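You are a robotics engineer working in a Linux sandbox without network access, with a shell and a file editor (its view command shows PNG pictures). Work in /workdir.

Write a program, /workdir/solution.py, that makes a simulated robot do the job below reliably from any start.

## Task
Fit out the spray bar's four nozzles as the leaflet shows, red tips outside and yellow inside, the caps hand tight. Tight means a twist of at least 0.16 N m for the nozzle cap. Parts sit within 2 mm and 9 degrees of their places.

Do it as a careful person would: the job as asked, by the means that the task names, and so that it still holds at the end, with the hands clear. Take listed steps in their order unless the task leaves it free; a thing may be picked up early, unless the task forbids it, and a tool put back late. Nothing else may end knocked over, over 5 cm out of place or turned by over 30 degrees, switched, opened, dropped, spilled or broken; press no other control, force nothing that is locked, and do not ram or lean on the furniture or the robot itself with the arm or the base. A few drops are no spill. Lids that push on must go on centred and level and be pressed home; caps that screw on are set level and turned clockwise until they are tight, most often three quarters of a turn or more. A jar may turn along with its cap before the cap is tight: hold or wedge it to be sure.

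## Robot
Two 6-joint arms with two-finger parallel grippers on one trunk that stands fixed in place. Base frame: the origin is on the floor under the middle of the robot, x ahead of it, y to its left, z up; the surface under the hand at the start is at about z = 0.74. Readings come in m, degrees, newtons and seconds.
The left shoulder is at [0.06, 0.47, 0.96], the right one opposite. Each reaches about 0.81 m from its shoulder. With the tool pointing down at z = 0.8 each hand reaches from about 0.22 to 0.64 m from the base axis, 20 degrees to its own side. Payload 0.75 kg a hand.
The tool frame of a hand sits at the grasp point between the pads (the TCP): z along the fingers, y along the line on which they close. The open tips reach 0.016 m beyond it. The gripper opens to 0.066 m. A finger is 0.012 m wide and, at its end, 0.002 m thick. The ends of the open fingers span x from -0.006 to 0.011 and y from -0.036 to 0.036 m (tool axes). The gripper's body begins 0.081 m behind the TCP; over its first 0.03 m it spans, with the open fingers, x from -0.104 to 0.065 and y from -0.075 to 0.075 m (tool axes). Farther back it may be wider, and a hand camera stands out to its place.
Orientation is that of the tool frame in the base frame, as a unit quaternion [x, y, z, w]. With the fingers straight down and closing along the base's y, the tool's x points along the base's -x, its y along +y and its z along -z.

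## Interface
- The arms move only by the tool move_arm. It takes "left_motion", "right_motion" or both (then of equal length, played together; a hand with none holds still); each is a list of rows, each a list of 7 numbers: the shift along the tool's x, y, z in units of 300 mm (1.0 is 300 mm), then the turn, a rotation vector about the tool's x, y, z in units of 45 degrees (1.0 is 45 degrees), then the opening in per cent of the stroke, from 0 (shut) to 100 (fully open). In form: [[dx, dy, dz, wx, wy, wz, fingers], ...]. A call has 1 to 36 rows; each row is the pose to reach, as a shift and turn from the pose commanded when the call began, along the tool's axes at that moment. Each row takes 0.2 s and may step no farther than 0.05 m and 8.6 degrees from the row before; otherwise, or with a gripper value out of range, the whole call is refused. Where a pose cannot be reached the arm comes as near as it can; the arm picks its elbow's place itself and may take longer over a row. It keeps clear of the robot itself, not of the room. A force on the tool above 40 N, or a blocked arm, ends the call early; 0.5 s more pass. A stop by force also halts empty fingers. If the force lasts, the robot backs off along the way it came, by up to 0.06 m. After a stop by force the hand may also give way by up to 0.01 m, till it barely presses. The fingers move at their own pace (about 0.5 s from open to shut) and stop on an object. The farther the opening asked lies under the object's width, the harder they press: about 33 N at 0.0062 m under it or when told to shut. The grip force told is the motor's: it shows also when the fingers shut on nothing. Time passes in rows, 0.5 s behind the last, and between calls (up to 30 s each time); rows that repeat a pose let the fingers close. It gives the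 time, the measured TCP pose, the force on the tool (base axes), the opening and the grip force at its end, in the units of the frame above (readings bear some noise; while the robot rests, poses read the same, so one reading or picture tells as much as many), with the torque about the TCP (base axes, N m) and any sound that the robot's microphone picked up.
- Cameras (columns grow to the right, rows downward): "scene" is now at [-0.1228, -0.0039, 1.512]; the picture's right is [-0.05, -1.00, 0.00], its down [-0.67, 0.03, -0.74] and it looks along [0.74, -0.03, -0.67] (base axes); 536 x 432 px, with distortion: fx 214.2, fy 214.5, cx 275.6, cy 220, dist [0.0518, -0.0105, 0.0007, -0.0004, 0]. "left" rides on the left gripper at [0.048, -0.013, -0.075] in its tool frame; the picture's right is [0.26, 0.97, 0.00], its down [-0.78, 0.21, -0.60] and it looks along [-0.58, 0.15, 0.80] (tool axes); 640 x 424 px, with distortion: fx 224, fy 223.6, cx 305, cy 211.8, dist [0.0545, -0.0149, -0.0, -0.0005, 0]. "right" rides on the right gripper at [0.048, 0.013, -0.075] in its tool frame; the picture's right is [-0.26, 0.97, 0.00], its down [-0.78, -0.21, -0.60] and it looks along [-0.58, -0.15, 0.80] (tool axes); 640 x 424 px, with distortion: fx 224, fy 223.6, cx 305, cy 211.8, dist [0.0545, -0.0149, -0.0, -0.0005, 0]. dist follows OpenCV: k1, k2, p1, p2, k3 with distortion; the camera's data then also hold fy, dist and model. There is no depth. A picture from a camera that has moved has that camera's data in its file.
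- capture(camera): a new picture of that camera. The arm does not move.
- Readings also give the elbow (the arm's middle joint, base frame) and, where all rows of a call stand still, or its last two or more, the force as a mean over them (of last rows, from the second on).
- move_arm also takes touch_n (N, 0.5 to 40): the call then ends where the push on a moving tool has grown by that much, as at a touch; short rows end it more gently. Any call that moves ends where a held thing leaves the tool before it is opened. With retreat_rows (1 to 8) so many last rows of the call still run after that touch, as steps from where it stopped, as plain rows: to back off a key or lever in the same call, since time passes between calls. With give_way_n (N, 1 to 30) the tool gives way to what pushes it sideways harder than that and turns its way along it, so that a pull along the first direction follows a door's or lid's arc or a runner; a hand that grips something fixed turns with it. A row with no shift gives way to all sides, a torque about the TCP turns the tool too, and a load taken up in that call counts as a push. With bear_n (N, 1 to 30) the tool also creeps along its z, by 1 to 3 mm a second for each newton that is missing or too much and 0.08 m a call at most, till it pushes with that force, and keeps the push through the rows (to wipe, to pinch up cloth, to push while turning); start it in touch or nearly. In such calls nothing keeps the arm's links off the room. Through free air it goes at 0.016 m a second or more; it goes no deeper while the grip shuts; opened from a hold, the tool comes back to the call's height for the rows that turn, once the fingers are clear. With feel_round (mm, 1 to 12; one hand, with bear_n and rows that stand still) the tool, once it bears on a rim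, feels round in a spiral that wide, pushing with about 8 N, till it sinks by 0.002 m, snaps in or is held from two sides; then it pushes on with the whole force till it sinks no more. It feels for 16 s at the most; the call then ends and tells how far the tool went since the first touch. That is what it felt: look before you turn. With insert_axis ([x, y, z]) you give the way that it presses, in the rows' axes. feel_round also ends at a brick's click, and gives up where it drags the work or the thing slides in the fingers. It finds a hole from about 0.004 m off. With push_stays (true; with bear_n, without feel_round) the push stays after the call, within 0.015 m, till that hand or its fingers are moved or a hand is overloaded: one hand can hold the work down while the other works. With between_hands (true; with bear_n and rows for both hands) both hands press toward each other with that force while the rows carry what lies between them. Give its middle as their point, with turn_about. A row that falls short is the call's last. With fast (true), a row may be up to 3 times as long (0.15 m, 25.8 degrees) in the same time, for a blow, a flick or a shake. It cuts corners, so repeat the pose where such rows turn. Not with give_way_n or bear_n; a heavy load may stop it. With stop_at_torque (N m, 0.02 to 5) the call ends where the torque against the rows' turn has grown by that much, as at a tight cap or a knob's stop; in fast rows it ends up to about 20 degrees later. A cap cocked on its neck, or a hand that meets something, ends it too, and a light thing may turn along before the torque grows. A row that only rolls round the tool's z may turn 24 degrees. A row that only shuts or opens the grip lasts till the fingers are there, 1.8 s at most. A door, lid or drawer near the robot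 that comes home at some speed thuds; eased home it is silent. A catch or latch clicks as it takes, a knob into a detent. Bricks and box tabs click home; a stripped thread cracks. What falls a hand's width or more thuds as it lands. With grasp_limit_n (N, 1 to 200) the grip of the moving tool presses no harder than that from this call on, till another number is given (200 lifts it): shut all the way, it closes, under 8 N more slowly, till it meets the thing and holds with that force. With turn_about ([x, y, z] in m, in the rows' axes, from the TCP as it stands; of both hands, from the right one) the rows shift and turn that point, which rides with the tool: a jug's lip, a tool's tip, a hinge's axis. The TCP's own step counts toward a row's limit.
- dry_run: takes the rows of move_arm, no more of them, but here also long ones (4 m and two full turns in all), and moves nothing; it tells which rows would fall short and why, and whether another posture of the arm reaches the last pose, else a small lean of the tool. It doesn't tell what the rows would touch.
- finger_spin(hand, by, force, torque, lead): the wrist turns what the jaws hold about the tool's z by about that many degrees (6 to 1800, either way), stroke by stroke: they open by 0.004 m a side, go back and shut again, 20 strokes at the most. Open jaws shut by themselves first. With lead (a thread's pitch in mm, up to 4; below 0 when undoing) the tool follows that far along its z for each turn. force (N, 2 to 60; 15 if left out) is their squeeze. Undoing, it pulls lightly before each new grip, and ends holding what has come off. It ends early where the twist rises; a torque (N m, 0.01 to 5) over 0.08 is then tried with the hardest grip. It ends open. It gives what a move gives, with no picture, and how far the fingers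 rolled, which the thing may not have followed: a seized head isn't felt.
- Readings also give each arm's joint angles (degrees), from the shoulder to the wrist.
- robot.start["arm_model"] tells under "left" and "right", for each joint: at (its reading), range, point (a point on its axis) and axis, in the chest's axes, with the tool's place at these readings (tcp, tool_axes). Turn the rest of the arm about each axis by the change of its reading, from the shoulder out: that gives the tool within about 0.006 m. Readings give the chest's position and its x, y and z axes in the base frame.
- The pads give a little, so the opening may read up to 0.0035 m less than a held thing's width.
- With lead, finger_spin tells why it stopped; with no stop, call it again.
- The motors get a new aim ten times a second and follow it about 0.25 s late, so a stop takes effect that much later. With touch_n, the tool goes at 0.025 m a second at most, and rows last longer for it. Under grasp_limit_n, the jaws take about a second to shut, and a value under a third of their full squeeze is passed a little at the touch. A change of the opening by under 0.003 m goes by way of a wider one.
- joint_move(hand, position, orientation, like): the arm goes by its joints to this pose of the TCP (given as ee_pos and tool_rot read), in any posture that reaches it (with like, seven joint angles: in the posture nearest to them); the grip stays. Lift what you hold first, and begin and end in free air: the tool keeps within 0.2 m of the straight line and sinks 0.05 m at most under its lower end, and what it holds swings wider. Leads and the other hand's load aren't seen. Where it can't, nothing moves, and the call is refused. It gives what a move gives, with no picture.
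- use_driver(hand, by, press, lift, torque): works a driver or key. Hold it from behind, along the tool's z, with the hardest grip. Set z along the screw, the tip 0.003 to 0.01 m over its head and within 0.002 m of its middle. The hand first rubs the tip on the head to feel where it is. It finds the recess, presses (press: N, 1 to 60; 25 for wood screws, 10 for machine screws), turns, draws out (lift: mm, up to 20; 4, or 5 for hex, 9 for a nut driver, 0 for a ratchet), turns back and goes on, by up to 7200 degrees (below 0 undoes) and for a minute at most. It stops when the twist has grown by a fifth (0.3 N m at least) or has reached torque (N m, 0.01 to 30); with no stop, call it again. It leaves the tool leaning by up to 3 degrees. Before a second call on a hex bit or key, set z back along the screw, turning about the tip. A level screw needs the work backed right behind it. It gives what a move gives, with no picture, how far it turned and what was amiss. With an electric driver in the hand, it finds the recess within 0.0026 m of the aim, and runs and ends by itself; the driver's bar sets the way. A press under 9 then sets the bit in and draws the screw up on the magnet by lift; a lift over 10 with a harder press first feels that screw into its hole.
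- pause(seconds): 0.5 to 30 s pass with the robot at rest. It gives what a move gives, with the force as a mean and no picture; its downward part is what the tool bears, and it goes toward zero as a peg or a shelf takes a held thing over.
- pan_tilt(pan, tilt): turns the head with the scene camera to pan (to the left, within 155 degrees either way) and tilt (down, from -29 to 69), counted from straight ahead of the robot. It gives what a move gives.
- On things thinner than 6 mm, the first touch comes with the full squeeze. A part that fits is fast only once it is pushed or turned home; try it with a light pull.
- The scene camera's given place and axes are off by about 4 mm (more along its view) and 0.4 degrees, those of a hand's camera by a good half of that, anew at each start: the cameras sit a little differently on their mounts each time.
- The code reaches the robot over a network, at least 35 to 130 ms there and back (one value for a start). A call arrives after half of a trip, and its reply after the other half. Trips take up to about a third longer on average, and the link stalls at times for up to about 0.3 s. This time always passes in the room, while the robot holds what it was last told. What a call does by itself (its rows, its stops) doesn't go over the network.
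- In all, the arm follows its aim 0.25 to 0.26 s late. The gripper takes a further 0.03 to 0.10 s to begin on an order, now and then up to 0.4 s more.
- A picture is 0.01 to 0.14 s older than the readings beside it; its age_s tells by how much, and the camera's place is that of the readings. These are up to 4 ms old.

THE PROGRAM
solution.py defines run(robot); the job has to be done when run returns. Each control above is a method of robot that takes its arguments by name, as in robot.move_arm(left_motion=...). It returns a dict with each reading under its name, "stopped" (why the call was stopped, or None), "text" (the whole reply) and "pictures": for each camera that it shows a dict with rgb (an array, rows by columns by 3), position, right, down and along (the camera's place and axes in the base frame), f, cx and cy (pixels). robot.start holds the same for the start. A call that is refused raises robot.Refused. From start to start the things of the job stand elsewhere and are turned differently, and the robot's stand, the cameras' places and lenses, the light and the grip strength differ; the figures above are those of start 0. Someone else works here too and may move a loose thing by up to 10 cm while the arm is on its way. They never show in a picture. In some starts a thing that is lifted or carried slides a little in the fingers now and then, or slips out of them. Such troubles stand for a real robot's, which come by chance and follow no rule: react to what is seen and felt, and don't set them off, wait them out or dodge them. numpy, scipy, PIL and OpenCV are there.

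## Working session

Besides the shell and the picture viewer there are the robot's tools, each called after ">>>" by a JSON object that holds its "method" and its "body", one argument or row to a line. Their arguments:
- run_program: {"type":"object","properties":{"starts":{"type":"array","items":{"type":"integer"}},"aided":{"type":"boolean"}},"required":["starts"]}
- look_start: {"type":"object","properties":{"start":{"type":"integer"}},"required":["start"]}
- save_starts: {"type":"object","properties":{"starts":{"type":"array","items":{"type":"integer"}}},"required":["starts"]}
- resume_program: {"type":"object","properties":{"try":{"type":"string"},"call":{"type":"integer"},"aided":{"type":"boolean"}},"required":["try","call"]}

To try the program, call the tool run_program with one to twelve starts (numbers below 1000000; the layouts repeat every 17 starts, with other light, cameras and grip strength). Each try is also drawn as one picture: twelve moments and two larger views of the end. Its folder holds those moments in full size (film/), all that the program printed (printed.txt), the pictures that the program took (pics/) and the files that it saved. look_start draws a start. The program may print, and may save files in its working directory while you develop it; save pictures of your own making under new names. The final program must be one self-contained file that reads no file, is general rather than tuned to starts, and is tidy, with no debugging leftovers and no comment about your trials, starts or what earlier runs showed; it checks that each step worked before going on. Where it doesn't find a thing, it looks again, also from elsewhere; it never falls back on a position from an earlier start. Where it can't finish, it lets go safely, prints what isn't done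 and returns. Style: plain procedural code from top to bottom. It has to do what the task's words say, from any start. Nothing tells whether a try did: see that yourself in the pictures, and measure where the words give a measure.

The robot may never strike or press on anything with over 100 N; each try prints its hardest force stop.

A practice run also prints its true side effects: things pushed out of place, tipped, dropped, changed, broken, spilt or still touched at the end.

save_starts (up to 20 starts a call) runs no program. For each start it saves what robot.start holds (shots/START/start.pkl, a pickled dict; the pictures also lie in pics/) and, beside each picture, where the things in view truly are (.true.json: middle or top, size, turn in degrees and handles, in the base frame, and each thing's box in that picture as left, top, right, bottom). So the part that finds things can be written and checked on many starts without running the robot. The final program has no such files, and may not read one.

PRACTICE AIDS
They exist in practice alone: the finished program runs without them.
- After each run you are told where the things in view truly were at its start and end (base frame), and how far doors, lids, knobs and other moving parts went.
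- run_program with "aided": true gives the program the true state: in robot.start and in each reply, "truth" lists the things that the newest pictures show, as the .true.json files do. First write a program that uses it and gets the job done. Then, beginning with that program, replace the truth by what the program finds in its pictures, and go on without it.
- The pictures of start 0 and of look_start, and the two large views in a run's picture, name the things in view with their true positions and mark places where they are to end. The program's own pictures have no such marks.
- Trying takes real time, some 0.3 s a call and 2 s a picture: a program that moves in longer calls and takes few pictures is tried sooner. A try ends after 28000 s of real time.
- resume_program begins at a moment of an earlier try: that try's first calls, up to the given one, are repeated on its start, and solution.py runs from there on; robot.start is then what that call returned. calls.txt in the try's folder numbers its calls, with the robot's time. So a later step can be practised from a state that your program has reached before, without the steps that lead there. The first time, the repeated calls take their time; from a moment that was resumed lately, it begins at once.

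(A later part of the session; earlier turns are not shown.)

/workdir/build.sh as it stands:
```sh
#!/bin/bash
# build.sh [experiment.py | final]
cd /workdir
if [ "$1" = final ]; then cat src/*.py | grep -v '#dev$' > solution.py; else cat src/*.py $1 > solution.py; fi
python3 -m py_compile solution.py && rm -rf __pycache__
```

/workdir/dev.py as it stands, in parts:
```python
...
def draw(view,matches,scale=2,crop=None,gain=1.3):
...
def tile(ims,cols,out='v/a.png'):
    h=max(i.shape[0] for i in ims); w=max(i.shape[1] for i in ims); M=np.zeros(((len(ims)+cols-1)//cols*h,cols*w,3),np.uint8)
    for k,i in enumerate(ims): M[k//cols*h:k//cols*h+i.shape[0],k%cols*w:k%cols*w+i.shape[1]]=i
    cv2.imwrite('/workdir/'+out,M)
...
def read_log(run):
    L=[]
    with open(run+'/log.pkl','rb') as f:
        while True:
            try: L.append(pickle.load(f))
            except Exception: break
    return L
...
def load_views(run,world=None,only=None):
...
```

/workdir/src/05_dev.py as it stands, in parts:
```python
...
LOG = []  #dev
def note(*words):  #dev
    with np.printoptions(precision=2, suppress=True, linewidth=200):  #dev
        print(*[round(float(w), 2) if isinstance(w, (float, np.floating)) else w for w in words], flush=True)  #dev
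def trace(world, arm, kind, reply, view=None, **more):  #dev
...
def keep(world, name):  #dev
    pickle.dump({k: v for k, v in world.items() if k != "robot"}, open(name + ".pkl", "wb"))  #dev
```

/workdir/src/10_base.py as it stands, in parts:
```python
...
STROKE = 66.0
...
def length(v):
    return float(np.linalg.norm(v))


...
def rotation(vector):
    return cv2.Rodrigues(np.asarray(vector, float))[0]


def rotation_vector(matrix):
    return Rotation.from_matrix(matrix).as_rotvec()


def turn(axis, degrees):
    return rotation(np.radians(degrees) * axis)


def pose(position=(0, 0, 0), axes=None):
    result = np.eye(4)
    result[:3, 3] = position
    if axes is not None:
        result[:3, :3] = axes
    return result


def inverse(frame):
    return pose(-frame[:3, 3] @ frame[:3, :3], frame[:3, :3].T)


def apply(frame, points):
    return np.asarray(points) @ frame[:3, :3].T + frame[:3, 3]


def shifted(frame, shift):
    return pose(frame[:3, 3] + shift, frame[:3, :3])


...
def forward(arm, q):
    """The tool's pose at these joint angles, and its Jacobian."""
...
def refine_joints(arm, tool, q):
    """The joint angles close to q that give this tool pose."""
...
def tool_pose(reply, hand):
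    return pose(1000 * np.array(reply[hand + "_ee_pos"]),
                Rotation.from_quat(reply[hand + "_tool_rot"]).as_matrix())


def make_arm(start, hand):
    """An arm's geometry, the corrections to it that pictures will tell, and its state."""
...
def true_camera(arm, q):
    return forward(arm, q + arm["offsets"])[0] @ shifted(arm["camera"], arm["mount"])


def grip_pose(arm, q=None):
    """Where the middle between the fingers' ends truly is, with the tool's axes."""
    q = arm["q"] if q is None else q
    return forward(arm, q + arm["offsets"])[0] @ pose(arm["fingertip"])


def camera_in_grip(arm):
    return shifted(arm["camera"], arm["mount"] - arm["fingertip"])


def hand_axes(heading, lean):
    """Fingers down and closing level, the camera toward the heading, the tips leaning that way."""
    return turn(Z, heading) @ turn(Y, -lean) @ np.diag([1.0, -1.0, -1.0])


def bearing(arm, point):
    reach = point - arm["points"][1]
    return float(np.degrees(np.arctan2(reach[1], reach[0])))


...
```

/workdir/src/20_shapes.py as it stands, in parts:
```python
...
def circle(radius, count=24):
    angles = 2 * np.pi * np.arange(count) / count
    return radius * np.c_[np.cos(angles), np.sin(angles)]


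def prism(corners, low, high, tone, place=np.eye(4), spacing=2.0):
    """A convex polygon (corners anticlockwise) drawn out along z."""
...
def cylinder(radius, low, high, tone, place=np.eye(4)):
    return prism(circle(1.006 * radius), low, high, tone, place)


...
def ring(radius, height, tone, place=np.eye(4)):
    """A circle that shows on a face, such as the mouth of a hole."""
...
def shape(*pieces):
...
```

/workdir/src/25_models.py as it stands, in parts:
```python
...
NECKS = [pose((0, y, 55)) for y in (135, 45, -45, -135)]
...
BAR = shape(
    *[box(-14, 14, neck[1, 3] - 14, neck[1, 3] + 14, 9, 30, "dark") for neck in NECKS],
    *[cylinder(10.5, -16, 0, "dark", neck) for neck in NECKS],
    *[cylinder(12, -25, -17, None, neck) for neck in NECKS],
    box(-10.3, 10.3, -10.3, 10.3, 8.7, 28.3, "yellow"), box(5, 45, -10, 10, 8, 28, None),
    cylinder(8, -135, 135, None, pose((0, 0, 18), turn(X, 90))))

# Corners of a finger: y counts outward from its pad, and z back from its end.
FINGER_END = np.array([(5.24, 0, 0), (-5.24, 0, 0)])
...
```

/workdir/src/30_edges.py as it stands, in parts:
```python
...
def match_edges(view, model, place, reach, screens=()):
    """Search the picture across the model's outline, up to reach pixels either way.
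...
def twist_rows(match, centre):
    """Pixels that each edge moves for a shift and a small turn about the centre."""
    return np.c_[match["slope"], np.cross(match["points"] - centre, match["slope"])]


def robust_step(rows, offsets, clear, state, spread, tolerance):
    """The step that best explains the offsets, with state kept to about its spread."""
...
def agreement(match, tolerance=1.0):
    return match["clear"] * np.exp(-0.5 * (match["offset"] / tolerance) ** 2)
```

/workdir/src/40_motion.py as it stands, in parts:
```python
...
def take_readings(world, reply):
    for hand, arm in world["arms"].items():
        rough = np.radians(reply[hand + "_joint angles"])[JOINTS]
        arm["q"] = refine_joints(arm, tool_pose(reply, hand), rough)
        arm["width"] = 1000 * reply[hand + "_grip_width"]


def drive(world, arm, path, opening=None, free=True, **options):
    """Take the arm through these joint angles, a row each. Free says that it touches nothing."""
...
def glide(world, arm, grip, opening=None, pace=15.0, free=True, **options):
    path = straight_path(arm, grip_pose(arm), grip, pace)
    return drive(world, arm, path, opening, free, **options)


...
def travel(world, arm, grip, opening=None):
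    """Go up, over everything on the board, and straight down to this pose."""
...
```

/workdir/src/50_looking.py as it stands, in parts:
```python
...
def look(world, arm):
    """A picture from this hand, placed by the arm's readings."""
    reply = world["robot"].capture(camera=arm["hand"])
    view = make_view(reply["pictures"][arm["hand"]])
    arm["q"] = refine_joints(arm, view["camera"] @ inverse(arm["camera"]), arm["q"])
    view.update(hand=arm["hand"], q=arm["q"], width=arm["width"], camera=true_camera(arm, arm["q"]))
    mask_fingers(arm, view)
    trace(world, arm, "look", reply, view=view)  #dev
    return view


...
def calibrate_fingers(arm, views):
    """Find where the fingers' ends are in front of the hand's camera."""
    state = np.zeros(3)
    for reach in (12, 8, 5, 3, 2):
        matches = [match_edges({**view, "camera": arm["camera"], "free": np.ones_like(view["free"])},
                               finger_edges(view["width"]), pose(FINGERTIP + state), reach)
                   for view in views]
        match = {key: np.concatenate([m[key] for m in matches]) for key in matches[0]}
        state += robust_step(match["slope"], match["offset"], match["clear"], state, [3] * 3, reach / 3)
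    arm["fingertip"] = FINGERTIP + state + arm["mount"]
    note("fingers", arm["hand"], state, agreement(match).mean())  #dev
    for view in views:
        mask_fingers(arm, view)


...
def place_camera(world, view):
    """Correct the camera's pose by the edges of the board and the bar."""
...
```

View /workdir/v/a.png

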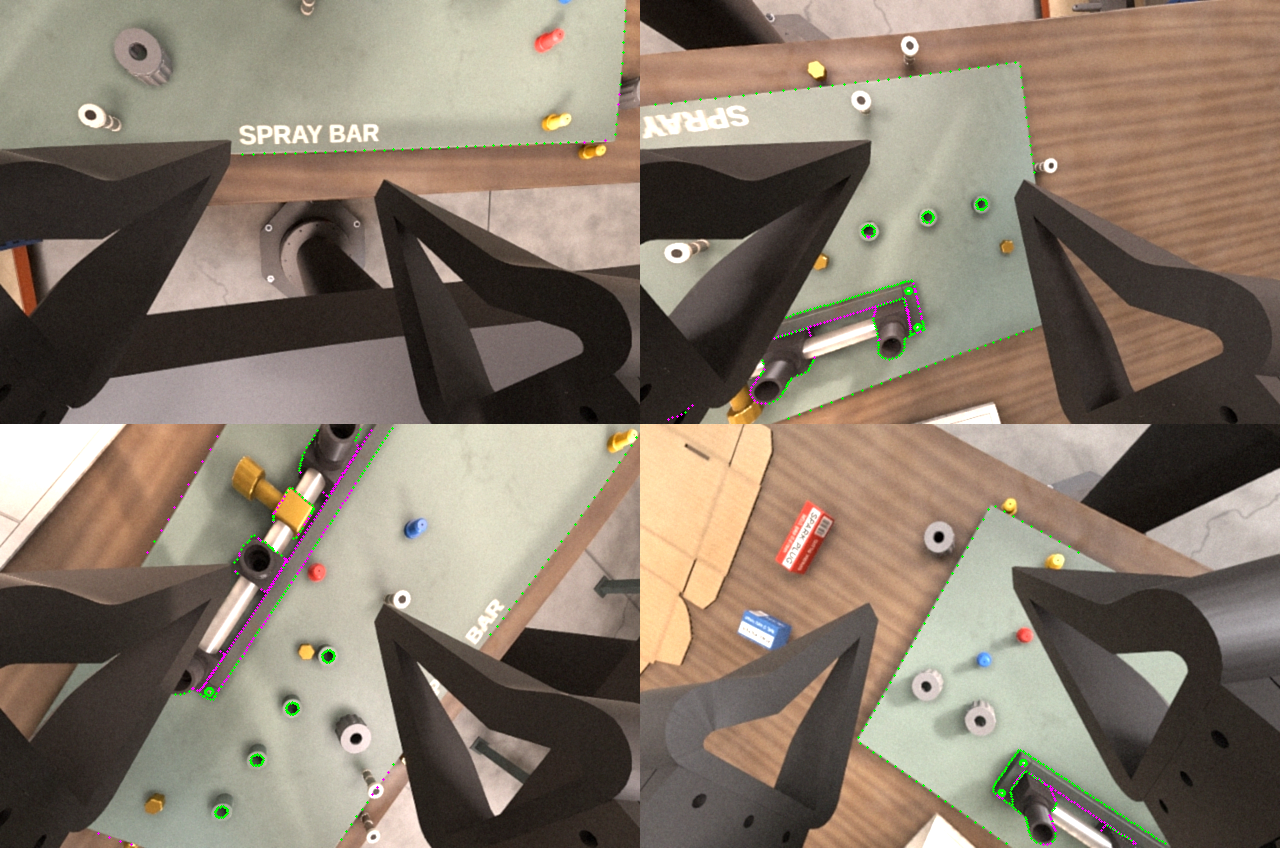

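```bash
cd /workdir && python3 - <<'E'
s=open('src/25_models.py').read()
s=s.replace('''# Corners of a finger''','''PARTS = {
    "strainer": shape(cylinder(7.5, 9.5, 12, "bright"), ring(3.5, 12, "dark"),
                      cylinder(5, -12, 9.5, "any")),
    "core": shape(prism(circle(7.5, 6), -4, 4, "yellow")),
    **{colour: shape(cylinder(7.5, -7.5, -4.5, colour), cylinder(5, -4.5, 7.5, colour))
       for colour in ("red", "yellow", "blue")},
    "cap": shape(cylinder(15.5, -9, 9, "any"), ring(5.75, 9, "dark")),
}

# Corners of a finger''')
open('src/25_models.py','w').write(s)
s=open('src/30_edges.py').read()
s+='''def joined(matches):
    return {key: np.concatenate([match[key] for match in matches]) for key in matches[0]}


def fit_pose(views, model, place, spread, reaches, screens=()):
    """Move the model, by about spread (shift, then turn), till its outline fits the pictures."""
    state = np.zeros(6)
    for reach in reaches:
        match = joined([match_edges(view, model, place, reach, screens) for view in views])
        step = robust_step(twist_rows(match, place[:3, 3]), match["offset"], match["clear"], state,
                           np.maximum(spread, 1e-6), reach / 3)
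        match["offset"] = match["offset"] - twist_rows(match, place[:3, 3]) @ step
        state += step
        place = pose(place[:3, 3] + step[:3], rotation(step[3:]) @ place[:3, :3])
    return place, match


'''
open('src/30_edges.py','w').write(s)
s=open('src/50_looking.py').read()
s=s.replace('match = {key: np.concatenate([m[key] for m in matches]) for key in matches[0]}','match = joined(matches)')
open('src/50_looking.py','w').write(s)
E
cat > x/common.py <<'E'
def resume(robot,f):
    world=pickle.load(open(f,'rb')); world['robot']=robot
    return world
def truth(near,r=40):
    for t in LOG[-1]['reply'].get('truth',[]):
        c=np.array(t.get('centre',[0,0,0]))*1000
        if length(c[:2]-near[:2])<r and 'board' not in t['name']: note('      T',t['name'],c,'yaw',t['yaw'],'tilt',t['tilt'])
def settle(world,arm,grip,point,tol=0.3,ztol=0.8,n=5):
    out=[]
    for i in range(n):
        e=apply(grip,point)-apply(grip_pose(arm),point); out.append(e)
        if length(e[:2])<tol and abs(e[2])<ztol: break
        g=grip_pose(arm)
        glide(world,arm,shifted(g,e) if length(rotation_vector(g[:3,:3].T@grip[:3,:3]))<0.025 else grip,pace=3)
    else: out.append(apply(grip,point)-apply(grip_pose(arm),point))
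    note('   settle',*out)
HEIGHT={'strainer':8.5,'core':1,'red':1,'yellow':1,'cap':0}
WIDTH={'strainer':15,'core':13,'red':10,'yellow':10,'cap':31}
def in_hand(arm,view,kind,held):
    v={**view,'camera':camera_in_grip(arm)}
    P,m=fit_pose([v],PARTS[kind],held,[1.5,.5,1.5,.05,.1,.1],(5,3,2,2))
    note('   in hand',(P[:3,3]-held[:3,3])@hand_axes(0,30).T,'axis',np.degrees(hand_axes(0,30)@P[:3,2]),agreement(m).mean(),len(m['offset']))
    return P
def pick(world,arm,kind,xyz,heading,yaw=0,force=10,lean=30):
    P=pose(np.array(xyz)+world['board'][:3,3]-(455,110,754),turn(Z,yaw))
    def grasp(P): return pose(P[:3,3]+HEIGHT[kind]*Z,hand_axes(heading,lean))@pose((2,0,0))
    travel(world,arm,shifted(grasp(P),25*Z),WIDTH[kind]+18)
    for up in (10,0):
        v=look(world,arm); place_camera(world,v); k=true_camera(arm,v['q'])@inverse(v['camera'])
        P,m=fit_pose([v],PARTS[kind],P,[3,3,0,0,0,.3*(kind=='core')],(8,4,2,2)); note(kind,v['n'],P[:3,3],agreement(m).mean(),v['fit'][0])
        if kind=='core':
            yaw=np.degrees(np.arctan2(P[1,0],P[0,0])); heading+=(yaw-heading+30)%60-30
        G=k@shifted(grasp(P),up*Z); glide(world,arm,G,pace=4)
    settle(world,arm,G,np.zeros(3),0.7,0.7)
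    held=inverse(grip_pose(arm))@k@P
    r=drive(world,arm,[arm['q']]*1,0,grasp_limit_n=force); r=drive(world,arm,[arm['q']]*4,0,free=False); note('   closed',arm['width'],r[arm['hand']+'_grasp_force'])
    glide(world,arm,shifted(G,30*Z),pace=8)
    v=look(world,arm); truth(P[:3,3],20)
    return in_hand(arm,v,kind,held)
def align(world,arm,kind,held,neck,z,heading,lean=30,ups=(8,2)):
    N=world['bar']@NECKS[neck]
    R=hand_axes(heading,lean)
    travel(world,arm,pose(N[:3,3]+(z+18)*Z-R@held[:3,3],R))
    for up in ups:
        v=look(world,arm); place_camera(world,v); k=true_camera(arm,v['q'])@inverse(v['camera'])
        B,m=fit_pose([v],BAR,world['bar'],[1,1,0,0,0,.005],(3,2)); N=B@NECKS[neck]
        note('  view',v['n'],'neck',apply(k,N[:3,3]),'bar',B[:3,3]-world['bar'][:3,3],'rel',(grip_pose(arm)@held)[:3,3]-apply(k,N[:3,3]))
        held=in_hand(arm,v,kind,held); truth(N[:3,3],20)
        G=k@pose(N[:3,3]+(z+up)*Z-R@held[:3,3],R); glide(world,arm,G,pace=3)
        settle(world,arm,G,held[:3,3])
    return G,held
E
cat > x/e5.py <<'E'
def run(robot):
    world=resume(robot,'/workdir/runs/010_start0/w1.pkl'); arm=world['arms']['left']
    for kind,xyz,hd,yaw,z,dz in (('strainer',(420,110,766),-10,0,12,18),('core',(494,381,758),30,179,4,4),('red',(490,130,761.5),0,0,7.5,4)):
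        held=pick(world,arm,kind,xyz,hd,yaw)
        G,held=align(world,arm,kind,held,1,z,-5,ups=(8,2,2))
        G=shifted(G,-dz*Z); glide(world,arm,G,pace=2,free=False); note('   down',(grip_pose(arm)-G)[:3,3])
        v=look(world,arm); truth(G[:3,3],20)
        drive(world,arm,[arm['q']]*3,WIDTH[kind]+12)
        glide(world,arm,shifted(G,20*Z),40,pace=5)
        v=look(world,arm); truth(G[:3,3],20); note('end view',v['n'])
    travel(world,arm,shifted(G,60*Z))
    keep(world,'w2')
E
./build.sh "x/common.py x/e5.py"; tail -3 runs/010_start0/calls.txt | cut -c1-200
```

```text
61 105.3 s move_arm
62 105.3 s capture
63 110.7 s move_arm
```

>>> {"method": "resume_program", "body": {
  "try": "010_start0",
  "call": 63,
  "aided": true
}}

```text
start 0: the program ran to its end; ended at 220 s after 119 calls; force stops 0; side effects: none; picture: runs/011_start0/film.png
truly, at the start (base frame, m): nozzle strainer middle [0.416, 0.444, 0.752], turned -18.0 degrees; swirl core middle [0.458, 0.193, 0.758], turned 150.0 degrees; red spray tip middle [0.397, -0.113, 0.761], turned -97.0 degrees; nozzle strainer middle [0.42, 0.11, 0.766], turned 74.0 degrees; swirl core middle [0.49, 0.435, 0.747], turned -2.0 degrees; yellow spray tip middle [0.297, -0.193, 0.748], turned 110.0 degrees; nozzle strainer middle [0.329, 0.267, 0.766], turned -161.0 degrees; swirl core middle [0.494, 0.381, 0.758], turned 179.0 degrees; yellow spray tip middle [0.325, -0.128, 0.761], turned -101.0 degrees; nozzle strainer middle [0.285, 0.319, 0.752], turned 78.0 degrees; red spray tip middle [0.49, 0.13, 0.761], turned 161.0 degrees; nozzle cap middle [0.494, -0.171, 0.763], turned 151.0 degrees; nozzle cap middle [0.374, 0.235, 0.763], turned 128.0 degrees; nozzle cap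 middle [0.494, -0.106, 0.763], turned 25.0 degrees; nozzle cap middle [0.356, -0.239, 0.749], turned 157.0 degrees; blue spray tip middle [0.44, -0.134, 0.761], turned -90.0 degrees
truly, at the end (base frame, m): swirl core middle [0.458, 0.193, 0.758], turned 150.0 degrees; red spray tip middle [0.397, -0.113, 0.761], turned -97.0 degrees; yellow spray tip middle [0.297, -0.193, 0.748], turned 110.0 degrees; nozzle strainer middle [0.329, 0.267, 0.766], turned -161.0 degrees; swirl core middle [0.53, 0.155, 0.803], turned 160.0 degrees; nozzle strainer middle [0.285, 0.319, 0.752], turned 78.0 degrees; red spray tip middle [0.527, 0.153, 0.815], turned 147.0 degrees; nozzle cap middle [0.494, -0.171, 0.763], turned 151.0 degrees; nozzle cap middle [0.374, 0.235, 0.763], turned 128.0 degrees; nozzle cap middle [0.494, -0.106, 0.763], turned 25.0 degrees; nozzle cap middle [0.356, -0.239, 0.749], turned 157.0 degrees; spray bar pipe middle [0.545, 0.11, 0.781], turned -90.0 degrees; spray bar board middle [0.455, 0.11, 0.752], turned -90.0 degrees; spray bar leaflet middle [0.758, 0.113, 0.873], turned -98.0 degrees; service kit box left front ear middle [0.376, -0.48, 0.741], turned to -0.0 degrees (shut 90.0, open 0.0); service kit box inner wall middle [0.325, -0.6, 0.741], turned to -0.0 degrees (shut 90.0, open 0.0)
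truly, parts that move: service kit box left front ear turns from 90 (shut) to 0 (open) degrees: -0 at the start, -0 to -0 on the way, -0 at the end; service kit box inner wall turns from 90 (shut) to 0 (open) degrees: -0 at the start, -0 to -0 on the way, -0 at the end; service kit box wall top turns from 90 (shut) to 0 (open) degrees: -0 at the start, -0 to -0 on the way, -0 at the end; service kit box front wall turns from 90 (shut) to 0 (open) degrees: -0 at the start, -0 to -0 on the way, -0 at the end
8]
  view 40 neck [523.36 156.27 808.87] bar [ 0.09  0.66 -0.  ] rel [-0.12  1.61  4.54]
   in hand [-0.16  0.01 -0.23] axis [ 2.43 -0.18 57.24] 0.72 18
      T nozzle strainer [530. 155. 784.] yaw 94.0 tilt 0
      T swirl core [530. 156. 813.] yaw 164.0 tilt 1
   settle [1.43 0.31 1.33] [-0.33  1.28 -0.77] [-0.7  -0.35 -0.06] [-0.45 -0.57  0.16] [-0.35 -0.57  0.06] [ 0.02 -0.81 -0.27]
   down [1.56 0.67 1.99]
      T nozzle strainer [530. 155. 784.] yaw 94.0 tilt 0
      T swirl core [533. 158. 813.] yaw 164.0 tilt 0
      T nozzle strainer [530. 155. 784.] yaw 94.0 tilt 0
      T swirl core [530. 155. 804.] yaw 151.0 tilt 62
end view 42
red 43 [484.2  130.97 761.5 ] 0.94 [ 0.75 -0.   -0.15  0.12 -0.07  0.16]
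red 44 [483.92 130.72 761.5 ] 0.95 [ 0.65  0.08  0.13 -0.05 -0.08  0.16]
   settle [-0.51  1.03  0.07] [ 0.17 -0.66  1.05] [ 1.05 -1.1   1.03] [-0.3  -0.65 -1.21] [-0.68 -0.15 -0.2 ]
   closed 9.9 16.6
      T red spray tip [487. 135. 786.] yaw 161.0 tilt 1
   in hand [-1.03 -0.02 -0.1 ] axis [ 4.19  1.38 57.13] 0.95 15
  view 46 neck [523.38 155.99 808.94] bar [ 0.14  0.76 -0.  ] rel [ 1.8   2.05 27.98]
   in hand [ 0.15  0.07 -0.  ] axis [ 5.18  2.18 57.02] 0.97 16
      T nozzle strainer [530. 155. 784.] yaw 94.0 tilt 0
      T red spray tip [531. 157. 837.] yaw 156.0 tilt 1
   settle [-1.81  1.04 -2.27] [ 1.62 -1.11  2.09] [-0.42  0.49 -1.02] [ 0.24 -0.2   1.14] [-0.72  0.29 -1.41] [ 0.63 -0.21  0.73]
  view 47 neck [523.47 156.29 808.9 ] bar [ 0.16  0.98 -0.  ] rel [ 0.28  2.01 14.73]
   in hand [-0.19  0.04  0.26] axis [ 5.99  2.78 56.91] 0.62 17
      T nozzle strainer [530. 155. 784.] yaw 94.0 tilt 0
      T red spray tip [529. 158. 824.] yaw 156.0 tilt 0
   settle [ 0.37  0.8  -1.32] [-0.07  1.13 -0.54] [-0.39  0.47 -0.65] [-0.11  0.09 -0.56]
  view 48 neck [523.36 155.77 808.9 ] bar [ 0.15  0.45 -0.  ] rel [ 1.08  2.36 10.1 ]
   in hand [ 0.2   0.02 -0.19] axis [ 4.65  3.07 57.02] 0.87 16
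      T nozzle strainer [530. 155. 784.] yaw 94.0 tilt 0
      T red spray tip [530. 157. 819.] yaw 155.0 tilt 1
   settle [-0.02 -0.98 -0.33] [-0.09 -0.9  -0.31] [-0.95 -0.53 -0.15] [-0.84 -0.53  0.67] [-0.02 -1.36  0.58] [1.81 0.28 0.46]
   down [-0.18 -2.25  2.93]
      T nozzle strainer [530. 154. 784.] yaw 94.0 tilt 0
      T red spray tip [530. 155. 818.] yaw 156.0 tilt 1
      T nozzle strainer [530. 154. 784.] yaw 94.0 tilt 0
      T swirl core [530. 155. 803.] yaw 160.0 tilt 40
      T red spray tip [527. 153. 815.] yaw 147.0 tilt 39
end view 50
```

```bash
cd /workdir && head -42 runs/011_start0/printed.txt | cut -c1-170; python3 - <<'E'
from dev import *
V=load_views('runs/011_start0')
ims=[]
for v in V:
    im=draw(v,[],2,(250,110,106,110)); cv2.putText(im,str(v['n']),(3,14),0,.5,(0,255,0)); ims.append(im)
tile(ims,6)
E
```

```text
strainer 27 [413.78 111.55 766.  ] 0.97 [ 0.72 -0.09 -0.42  0.14 -0.06  0.16]
strainer 28 [413.87 111.52 766.  ] 0.98 [ 0.82 -0.09 -0.7   0.14 -0.02  0.12]
   settle [1.04 0.59 0.44] [0.71 0.8  0.41] [0.6  0.29 0.4 ]
   closed 13.9 9.2
      T nozzle strainer [424. 111. 798.] yaw 73.0 tilt 8
   in hand [-0.02 -0.11  0.82] axis [ 0.55 -1.27 57.28] 0.96 38
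  view 30 neck [523.56 155.87 808.89] bar [ 0.19  0.46 -0.  ] rel [ 1.47  3.85 31.2 ]
   in hand [-0.09  0.01  0.41] axis [ 0.81 -1.04 57.28] 0.96 38
      T nozzle strainer [532. 157. 841.] yaw 79.0 tilt 8
   settle [ 0.07 -1.07  0.33] [-0.27 -0.15  0.27] [ 0.44 -0.29  0.17] [-0.37  0.45 -0.72] [-0.05  0.94  0.  ] [ 1.26 -0.09  2.28]
  view 31 neck [523.41 155.87 809.04] bar [ 0.16  0.5  -0.  ] rel [-0.25  2.1  17.71]
   in hand [-0.03  0.02  0.42] axis [ 0.88 -0.79 57.28] 0.96 38
      T nozzle strainer [530. 155. 827.] yaw 78.0 tilt 8
   settle [-0.34  1.8  -2.3 ] [0.55 0.61 0.57] [ 1.77 -1.29  1.32] [-0.82  0.84 -1.3 ] [ 0.18 -0.38  1.77] [ 0.51 -0.6   1.4 ]
  view 32 neck [523.56 156.13 809.02] bar [ 0.23  0.72 -0.  ] rel [ 0.56  2.2  12.69]
   in hand [-0.03  0.01  0.36] axis [ 0.95 -0.67 57.28] 0.97 38
      T nozzle strainer [531. 155. 822.] yaw 78.0 tilt 9
   settle [-0.5   0.51 -0.98] [0.62 0.76 1.24] [ 0.79 -1.11  0.68] [-1.73  0.45 -2.28] [-1.56 -0.11 -1.22] [-0.4  -0.67  0.94]
   down [0.12 0.94 1.23]
      T nozzle strainer [532. 156. 806.] yaw 78.0 tilt 8
      T nozzle strainer [530. 155. 784.] yaw 94.0 tilt 0
end view 34
core 35 [488.69 382.36 758.  ] 0.98 [ 0.77  0.78  1.24  0.06 -0.18  0.08]
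core 36 [488.18 382.72 758.  ] 0.97 [ 0.82  1.34  0.09  0.13 -0.05  0.18]
   settle [-2.16 -1.4  -1.93] [ 0.28 -0.86  0.25] [-0.48  0.61 -0.65] [0.36 1.23 0.92] [1.68 1.38 0.74] [-1.58  0.09 -1.33]
   closed 13.9 8.6
      T swirl core [487. 384. 783.] yaw 177.0 tilt 1
   in hand [-2.76 -0.12 -0.52] axis [-0.82 -0.42 57.29] 0.94 22
  view 38 neck [523.56 156.33 808.85] bar [ 0.21  0.9  -0.  ] rel [-1.59  2.21 19.36]
   in hand [-0.27  0.02 -0.38] axis [ 0.2  -0.45 57.29] 0.76 19
      T nozzle strainer [530. 155. 784.] yaw 94.0 tilt 0
      T swirl core [528. 157. 827.] yaw 164.0 tilt 2
   settle [0.15 1.26 0.39] [ 1.02 -0.13  2.73] [ 0.61 -0.4   1.26] [-0.38  0.33 -0.8 ] [ 1.06 -0.83  2.31] [-1.   -0.31 -1.52]
  view 39 neck [523.74 156.14 808.9 ] bar [ 0.11  0.87 -0.  ] rel [ 2.    2.17 13.24]
   in hand [-0.01  0.1  -0.32] axis [ 1.48  0.11 57.28] 0.82 20
      T nozzle strainer [530. 155. 784.] yaw 94.0 tilt 0
      T swirl core [532. 157. 822.] yaw 164.0 tilt 2
   settle [-1.06 -1.54 -0.45] [-0.5  -0.89  0.11] [-1.16 -0.32 -1.62] [1.06 0.15 1.77] [-0.11  1.56 -1.79] [1.36 0.42 1.38]
  view 40 neck [523.36 156.27 808.87] bar [ 0.09  0.66 -0.  ] rel [-0.12  1.61  4.54]
   in hand [-0.16  0.01 -0.23] axis [ 2.43 -0.18 57.24] 0.72 18
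      T nozzle strainer [530. 155. 784.] yaw 94.0 tilt 0
      T swirl core [530. 156. 813.] yaw 164.0 tilt 1
```

View /workdir/v/a.png

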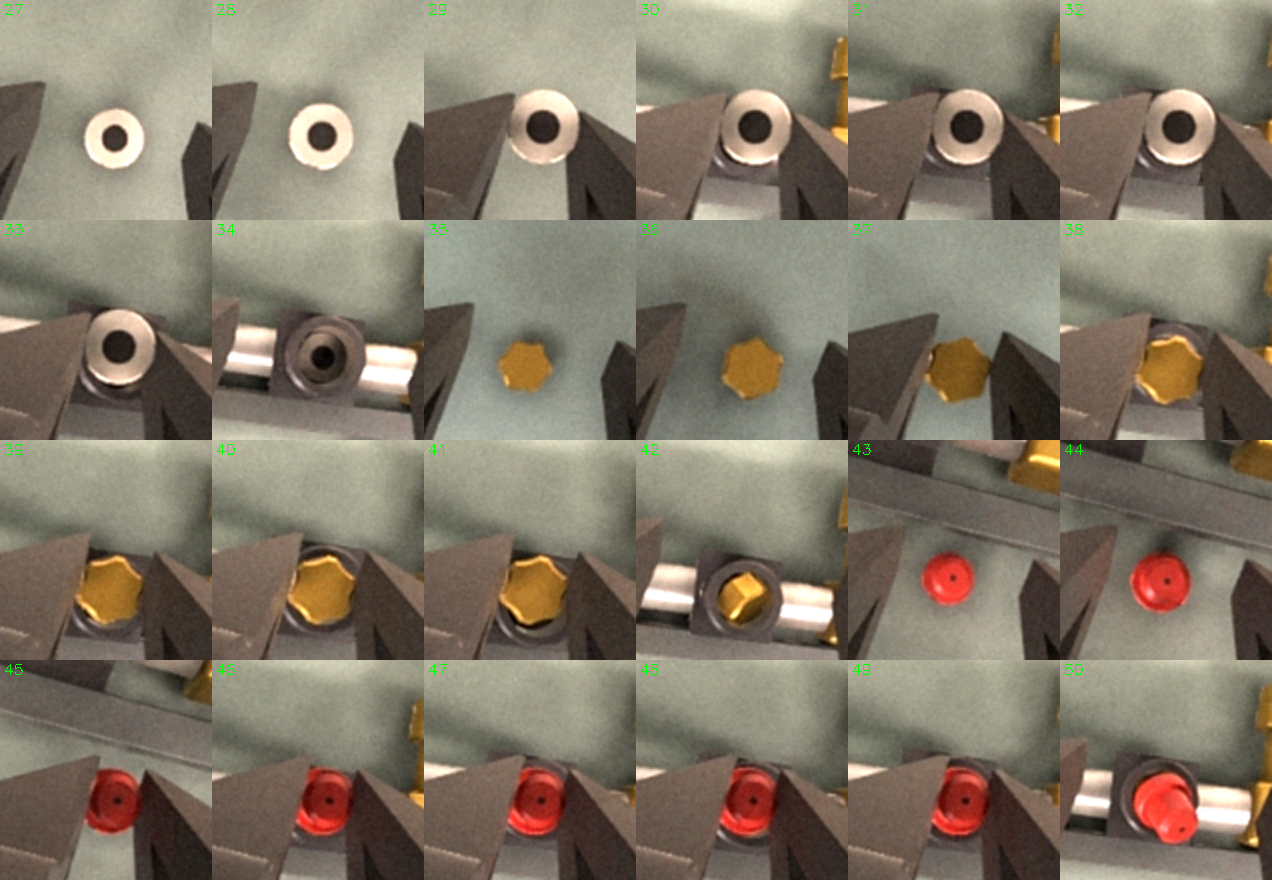

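```bash
cd /workdir && python3 - <<'E'
from dev import *
run='runs/011_start0'; w=pickle.load(open('runs/010_start0/w1.pkl','rb')); a=w['arms']['left']
L=read_log('runs/010_start0')+read_log(run)
for p,e in list(zip(L,L[1:]))[:70]:
    if e['kind']=='look' and e['hand']=='left':
        C=e['view']['camera']; Cg=forward(a,e['q'])[0]; T=tool_pose(p['reply'],'left'); D=inverse(T)@Cg
        print(e['n'],np.degrees(e['q']),D[:3,3],(Cg-T)[:3,3],np.degrees(rotation_vector(D[:3,:3])))
print(e['reply'].keys())
D=pickle.load(open('runs/008_start0/log.pkl','rb')); a=make_arm(D['st'],'left')
for e in D['log']:
    if e['tag']=='tangw':
        C=e['cmd'].copy(); C[:3,3]*=1000; T=tool_pose(e['r'],'left'); print(C[:3,3],(T-C)[:3,3],e['r']['left_joint angles'])
E
```

```text
1 [  74.27   24.35   99.16  -34.91   42.32 -107.62] [ 0.17 -2.06 -0.03] [0.99 1.81 0.14] [0.09 0.16 0.08]
2 [ 70.24   7.9  123.98 -42.32  36.29 -95.23] [ 0.3  -2.26  0.14] [0.99 2.06 0.02] [-0.04  0.12  0.05]
3 [ 65.96  -3.01 137.89 -43.15  45.25 -73.56] [ 0.95 -2.08  0.82] [ 0.88  2.25 -0.24] [0.02 0.09 0.02]
4 [ 50.02  -5.04 140.64 -38.04  53.75 -59.43] [ 1.41 -1.68  0.74] [-0.07  2.31  0.05] [-0.08  0.18 -0.07]
5 [ 8.12 26.53 89.65 -0.15 94.42  0.08] [0.19 0.28 0.1 ] [-0.17  0.31  0.01] [-0.01  0.08 -0.05]
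6 [26.66 32.6  78.47  0.1  99.35 -0.39] [0.88 0.19 0.14] [-0.66  0.55  0.32] [0.03 0.01 0.02]
7 [ 40.51  47.39  51.54  -0.25 111.07   0.3 ] [1.07 0.23 0.51] [-0.76  0.94  0.09] [-0.13  0.1   0.06]
8 [ -4.15  12.99 116.14  38.94  35.27 104.53] [-0.18 -2.02 -0.19] [1.17 1.67 0.07] [ 0.09  0.17 -0.05]
9 [ 12.5   17.85 108.37  35.37  37.2  109.92] [-0.24 -2.16 -0.2 ] [1.65 1.43 0.05] [-0.03  0.06 -0.03]
10 [ 26.7   27.78  92.25  31.43  41.58 116.16] [-0.54 -1.62 -0.1 ] [ 1.35  1.03 -0.19] [ 0.1   0.11 -0.02]
11 [ 37.27  41.53  67.34  25.64  50.7  124.97] [-0.37 -1.65 -0.52] [1.51 0.87 0.27] [0.04 0.01 0.03]
12 [ 46.55  30.2   88.23  27.87  40.64 125.25] [-0.75 -1.26 -0.47] [1.15 1.03 0.02] [ 0.06  0.07 -0.02]
13 [ 32.76  12.01 117.1   37.24  31.92 111.38] [-0.27 -1.72 -0.39] [1.51 0.93 0.21] [ 0.11  0.1  -0.02]
27 [  53.07   29.99  103.76  -41.75   29.43 -104.85] [ 0.45 -2.14  0.09] [0.86 2.01 0.14] [0.04 0.12 0.11]
28 [  53.06   31.55  103.33  -42.37   28.36 -104.37] [ 0.66 -2.13 -0.06] [0.99 1.97 0.37] [0.01 0.15 0.03]
dict_keys(['stopped', 'text', 'time', 'left_ee_pos', 'left_tool_rot', 'left_wrist_force', 'left_ft_torque', 'left_grip_width', 'left_grasp_force', 'left_joint angles', 'left_elbow', 'right_ee_pos', 'right_tool_rot', 'right_wrist_force', 'right_ft_torque', 'right_grip_width', 'right_grasp_force', 'right_joint angles', 'right_elbow', "left joints allow a turn about the tool's z of", 'chest position', 'chest axes', 'head pan, tilt', 'truth'])
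[519.8  79.8 870. ] [ 0.7  3.1 -1. ] [43.1, 37.9, 0.0, 75.1, -14.7, 39.6, -152.4]
[520.  80. 870.] [ 1.5  2.1 -0.5] [43.1, 37.9, 0.0, 75.1, -14.9, 39.3, -152.2]
[520.2  80.2 870. ] [ 1.1  2.  -0.7] [43.1, 37.9, 0.0, 75.1, -14.9, 39.4, -152.3]
[520.4  80.4 870. ] [ 0.9  1.4 -0.7] [43.1, 37.9, 0.0, 75.1, -14.8, 39.3, -152.5]
[520.6  80.6 870. ] [-0.   0.8 -0.7] [43.1, 38.0, 0.0, 75.1, -14.5, 39.2, -152.5]
[520.8  80.8 870. ] [-0.2  1.8 -0.9] [43.1, 38.0, 0.0, 75.0, -14.7, 39.6, -152.9]
[521.  81. 870.] [-0.2  1.1 -0.7] [43.1, 38.0, 0.0, 75.0, -14.6, 39.5, -152.8]
[521.2  81.2 870. ] [-0.7  1.1 -0.9] [43.1, 38.0, 0.0, 75.0, -14.6, 39.6, -153.2]
[521.4  81.4 870. ] [ 0.5  0.3 -0.2] [43.1, 38.0, 0.0, 75.0, -14.8, 39.3, -152.7]
[521.6  81.6 870. ] [-0.8  0.6 -1. ] [43.1, 38.0, 0.0, 75.0, -14.5, 39.5, -153.3]
[521.8  81.8 870. ] [-0.7  0.  -0.8] [43.1, 38.0, 0.0, 75.0, -14.5, 39.4, -153.1]
[522.  82. 870.] [-0.   0.9 -1. ] [43.0, 38.0, 0.0, 75.0, -14.5, 39.5, -152.8]
[521.8  81.8 870. ] [ 0.9  0.1 -0.1] [43.0, 38.0, 0.0, 75.0, -14.5, 39.0, -153.1]
[521.6  81.6 870. ] [ 0.4  1.2 -1. ] [43.0, 38.0, 0.0, 75.0, -14.4, 39.4, -153.2]
[521.4  81.4 870. ] [ 0.6  1.4 -1. ] [43.0, 38.0, 0.0, 75.0, -14.4, 39.4, -153.5]
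[521.2  81.2 870. ] [ 1.2  2.6 -1. ] [43.0, 38.0, 0.0, 75.0, -14.8, 39.5, -152.6]
[521.  81. 870.] [ 1.1  2.5 -1.1] [43.0, 38.0, 0.0, 75.0, -14.6, 39.5, -153.1]
[520.8  80.8 870. ] [ 1.2  1.7 -1.1] [43.0, 38.0, 0.0, 75.0, -14.4, 39.3, -153.0]
[520.6  80.6 870. ] [ 1.1  2.5 -1.7] [43.0, 38.1, 0.0, 75.1, -14.6, 39.3, -152.6]
[520.4  80.4 870. ] [ 2.1  2.1 -1.2] [43.0, 38.1, 0.0, 75.1, -14.7, 39.1, -152.2]
[520.2  80.2 870. ] [ 1.5  2.5 -1.8] [43.0, 38.1, 0.0, 75.1, -14.7, 39.3, -152.4]
[520.  80. 870.] [ 1.3  2.2 -1.8] [43.1, 38.1, 0.0, 75.1, -14.6, 39.2, -152.7]
[519.8  79.8 870. ] [ 1.3  2.2 -1.8] [43.1, 38.1, 0.0, 75.1, -14.6, 39.3, -153.0]
[519.6  79.6 870. ] [ 1.2  2.7 -2. ] [43.2, 38.1, 0.0, 75.1, -14.8, 39.4, -152.4]
[519.4  79.4 870. ] [ 1.   2.4 -1.8] [43.2, 38.1, 0.0, 75.0, -14.6, 39.4, -152.6]
[519.2  79.2 870. ] [ 2.   2.9 -1.7] [43.2, 38.1, 0.0, 75.0, -15.1, 39.4, -152.0]
[519.  79. 870.] [ 2.1  2.6 -1.6] [43.2, 38.1, 0.0, 75.0, -15.0, 39.4, -152.1]
[518.8  78.8 870. ] [ 1.7  2.4 -1.7] [43.3, 38.1, 0.0, 75.0, -15.0, 39.4, -152.3]
[518.6  78.6 870. ] [ 1.7  2.8 -1.8] [43.3, 38.1, 0.0, 75.0, -15.1, 39.5, -152.5]
```

```bash
cd /workdir && python3 - <<'E'
s=open('src/50_looking.py').read()
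s=s.replace('''    arm["q"] = refine_joints(arm, view["camera"] @ inverse(arm["camera"]), arm["q"])
''','')
open('src/50_looking.py','w').write(s)
E
cat > x/e6.py <<'E'
def raw(world,arm,poses,**kw):
    back=inverse(arm['aim']); rows=[]
    for T in poses:
        s=back@T; rows.append([*(s[:3,3]/300).tolist(),*(np.degrees(rotation_vector(s[:3,:3]))/45).tolist(),100*arm['opening']/STROKE])
    r=world['robot'].move_arm(**{arm['hand']+'_motion':rows},**kw); arm['aim']=poses[-1]; take_readings(world,r); trace(world,arm,'raw',r)
    return r
def run(robot):
    world=resume(robot,'/workdir/runs/010_start0/w1.pkl'); arm=world['arms']['left']
    travel(world,arm,pose((524,155,850),hand_axes(-5,30)))
    q0=refine_joints(arm,arm['aim'],arm['q']); F=lambda *d: forward(arm,q0+np.radians(d))[0]
    def jm(T):
        r=robot.joint_move(hand='left',position=(T[:3,3]/1000).tolist(),orientation=Rotation.from_matrix(T[:3,:3]).as_quat().tolist(),like=np.degrees(np.insert(refine_joints(arm,T,q0),2,0.)).tolist()); arm['aim']=T; take_readings(world,r); return r
    for name,kw in (('plain',{}),('fast',dict(fast=True)),('touch',dict(touch_n=35)),('joint',None),('give',dict(give_way_n=30)),('still',{})):
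        Q=[]; jm(F(0,0,0,0,0,0))
        for k in range(8):
            A,B=F(1,0,0,2,2,2),F(0,0,0,0,0,0.01*k)
            if kw is None: jm(A); r=jm(B)
            else: raw(world,arm,[A],**kw); r=raw(world,arm,[B]*(1+4*(name=='still')),**kw)
            Q.append(np.r_[np.degrees(arm['q']-q0),(tool_pose(r,'left')-B)[:3,3]])
        Q=np.array(Q); note(name,r['time'],Q.mean(0),Q.std(0)); note(Q[:,3:6].T)
E
./build.sh "x/common.py x/e6.py"
```

```text
(no output)
```

>>> {"method": "resume_program", "body": {
  "try": "010_start0",
  "call": 63
}}

```text
start 0: the program ran to its end; ended at 209 s after 104 calls; force stops 0; side effects: none; picture: runs/012_start0/film.png
truly, at the start (base frame, m): nozzle strainer middle [0.416, 0.444, 0.752], turned -18.0 degrees; swirl core middle [0.458, 0.193, 0.758], turned 150.0 degrees; red spray tip middle [0.397, -0.113, 0.761], turned -97.0 degrees; nozzle strainer middle [0.42, 0.11, 0.766], turned 74.0 degrees; swirl core middle [0.49, 0.435, 0.747], turned -2.0 degrees; yellow spray tip middle [0.297, -0.193, 0.748], turned 110.0 degrees; nozzle strainer middle [0.329, 0.267, 0.766], turned -161.0 degrees; swirl core middle [0.494, 0.381, 0.758], turned 179.0 degrees; yellow spray tip middle [0.325, -0.128, 0.761], turned -101.0 degrees; nozzle strainer middle [0.285, 0.319, 0.752], turned 78.0 degrees; red spray tip middle [0.49, 0.13, 0.761], turned 161.0 degrees; nozzle cap middle [0.494, -0.171, 0.763], turned 151.0 degrees; nozzle cap middle [0.374, 0.235, 0.763], turned 128.0 degrees; nozzle cap middle [0.494, -0.106, 0.763], turned 25.0 degrees; nozzle cap middle [0.356, -0.239, 0.749], turned 157.0 degrees; blue spray tip middle [0.44, -0.134, 0.761], turned -90.0 degrees
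truly, at the end (base frame, m): nozzle strainer middle [0.416, 0.444, 0.752], turned -18.0 degrees; swirl core middle [0.458, 0.193, 0.758], turned 150.0 degrees; red spray tip middle [0.397, -0.113, 0.761], turned -97.0 degrees; swirl core middle [0.49, 0.435, 0.747], turned -2.0 degrees; yellow spray tip middle [0.297, -0.193, 0.748], turned 110.0 degrees; nozzle strainer middle [0.329, 0.267, 0.766], turned -161.0 degrees; nozzle strainer middle [0.285, 0.319, 0.752], turned 78.0 degrees; red spray tip middle [0.49, 0.13, 0.761], turned 161.0 degrees; nozzle cap middle [0.494, -0.171, 0.763], turned 151.0 degrees; nozzle cap middle [0.374, 0.235, 0.763], turned 128.0 degrees; nozzle cap middle [0.494, -0.106, 0.763], turned 25.0 degrees; nozzle cap middle [0.356, -0.239, 0.749], turned 157.0 degrees; spray bar pipe middle [0.545, 0.11, 0.781], turned -90.0 degrees; spray bar board middle [0.455, 0.11, 0.752], turned -90.0 degrees; spray bar leaflet middle [0.758, 0.113, 0.873], turned -98.0 degrees; service kit box left front ear middle [0.376, -0.48, 0.741], turned to -0.0 degrees (shut 90.0, open 0.0)
truly, parts that move: service kit box left front ear turns from 90 (shut) to 0 (open) degrees: -0 at the start, -0 to -0 on the way, -0 at the end; service kit box inner wall turns from 90 (shut) to 0 (open) degrees: -0 at the start, -0 to -0 on the way, -0 at the end; service kit box wall top turns from 90 (shut) to 0 (open) degrees: -0 at the start, -0 to -0 on the way, -0 at the end
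plain 132.4 [ 0.09  0.5   0.43  0.36  0.21  0.11 -3.89  1.66 -7.92] [0.04 0.04 0.15 0.21 0.19 0.18 0.56 0.51 1.01]
[[ 0.38  0.52  0.69  0.19  0.54  0.03  0.43  0.14]
 [ 0.24  0.51  0.38  0.07 -0.08  0.05  0.12  0.39]
 [ 0.02 -0.04 -0.24  0.26  0.1   0.32  0.2   0.27]]
fast 145.4 [ 0.14  0.6   0.56  0.21  0.34  0.38 -4.83  2.43 -9.67] [0.07 0.03 0.06 0.14 0.11 0.22 0.47 0.54 0.35]
[[ 0.4   0.29  0.39  0.11  0.04  0.03  0.15  0.27]
 [ 0.48  0.24  0.24  0.49  0.31  0.27  0.49  0.24]
 [ 0.15  0.36 -0.02  0.67  0.38  0.49  0.64  0.39]]
touch 163.7 [  0.1    0.69   0.53   0.31   0.24   0.23  -4.63   2.27 -10.27] [0.05 0.03 0.04 0.21 0.17 0.22 0.57 0.42 0.34]
[[ 0.31  0.01  0.54  0.09  0.42  0.07  0.54  0.49]
 [ 0.33  0.19  0.21  0.02  0.37  0.    0.29  0.53]
 [ 0.32  0.53  0.13  0.42 -0.07  0.42 -0.09  0.19]]
joint 177.2 [  0.15   0.73   0.5    0.24   0.28   0.32  -4.76   2.06 -10.5 ] [0.04 0.03 0.07 0.22 0.17 0.21 0.37 0.14 0.28]
[[ 0.16 -0.08  0.05  0.05  0.23  0.49  0.51  0.48]
 [ 0.14  0.11  0.21  0.4   0.37  0.4   0.57  0.03]
 [ 0.25  0.64  0.68  0.34  0.16  0.12  0.17  0.21]]
give 190.0 [  0.1    0.77   0.46   0.37   0.3    0.13  -4.61   2.24 -10.78] [0.06 0.02 0.08 0.27 0.17 0.33 0.35 0.28 0.29]
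[[ 0.18  0.41  0.71  0.51  0.35 -0.05  0.76  0.1 ]
 [ 0.6   0.48  0.44  0.23  0.09  0.24  0.14  0.14]
 [ 0.51  0.06 -0.16 -0.12  0.02  0.63 -0.32  0.42]]
still 209.2 [  0.06   0.77   0.55   0.22   0.17   0.07  -4.36   2.68 -11.03] [0.05 0.03 0.08 0.25 0.19 0.2  0.44 0.31 0.28]
[[ 0.33 -0.    0.51  0.66 -0.15  0.17  0.06  0.23]
 [ 0.44  0.    0.26  0.25  0.06  0.43  0.07 -0.14]
 [-0.11 -0.09 -0.04 -0.16  0.37  0.39  0.03  0.16]]
```

```bash
cd /workdir && python3 - <<'E'
s=open('x/e6.py').read()
open('x/common.py','a').write(s[:s.index('def run')])
E
cat > x/e7.py <<'E'
def run(robot):
    world=resume(robot,'/workdir/runs/010_start0/w1.pkl'); arm=world['arms']['left']
    travel(world,arm,pose((524,155,850),hand_axes(-5,30)))
    p0=arm['aim'][:3,3].copy(); R0=arm['aim'][:3,:3].copy(); q0=refine_joints(arm,arm['aim'],arm['q'])
    F=lambda yaw,z=0,x=0,y=0: pose(p0+(x,y,z),turn(Z,yaw)@R0)
    rad=turn(Z,bearing(arm,p0))
    def err(r): return np.r_[np.degrees(arm['q']-refine_joints(arm,arm['aim'],arm['q'])),(tool_pose(r,'left')-arm['aim'])[:3,3]@rad]
    for name,A,B in (('all',[forward(arm,q0+np.radians([1,-2.5,2,2,2,2]))[0]]*2,[F(0)]),('twist1',[F(8,10)]*2,[F(0)]),('twist4',[F(8,10)]*2,[F(6,7.5),F(4,5),F(2,2.5),F(0)]),('twist-4',[F(-8,10)]*2,[F(-6,7.5),F(-4,5),F(-2,2.5),F(0)])):
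        Q=np.array([err(raw(world,arm,A+B)) for k in range(9)])[1:]; note(name,Q.mean(0),Q.std(0))
    for k in range(12): note(err(raw(world,arm,[F(1.5*(k+1),-0.5*k)])))
    for k in range(12): note(err(raw(world,arm,[F(18-1.5*(k+1),-6-0.5*k)])))
E
./build.sh "x/common.py x/e7.py"
```

```text
(no output)
```

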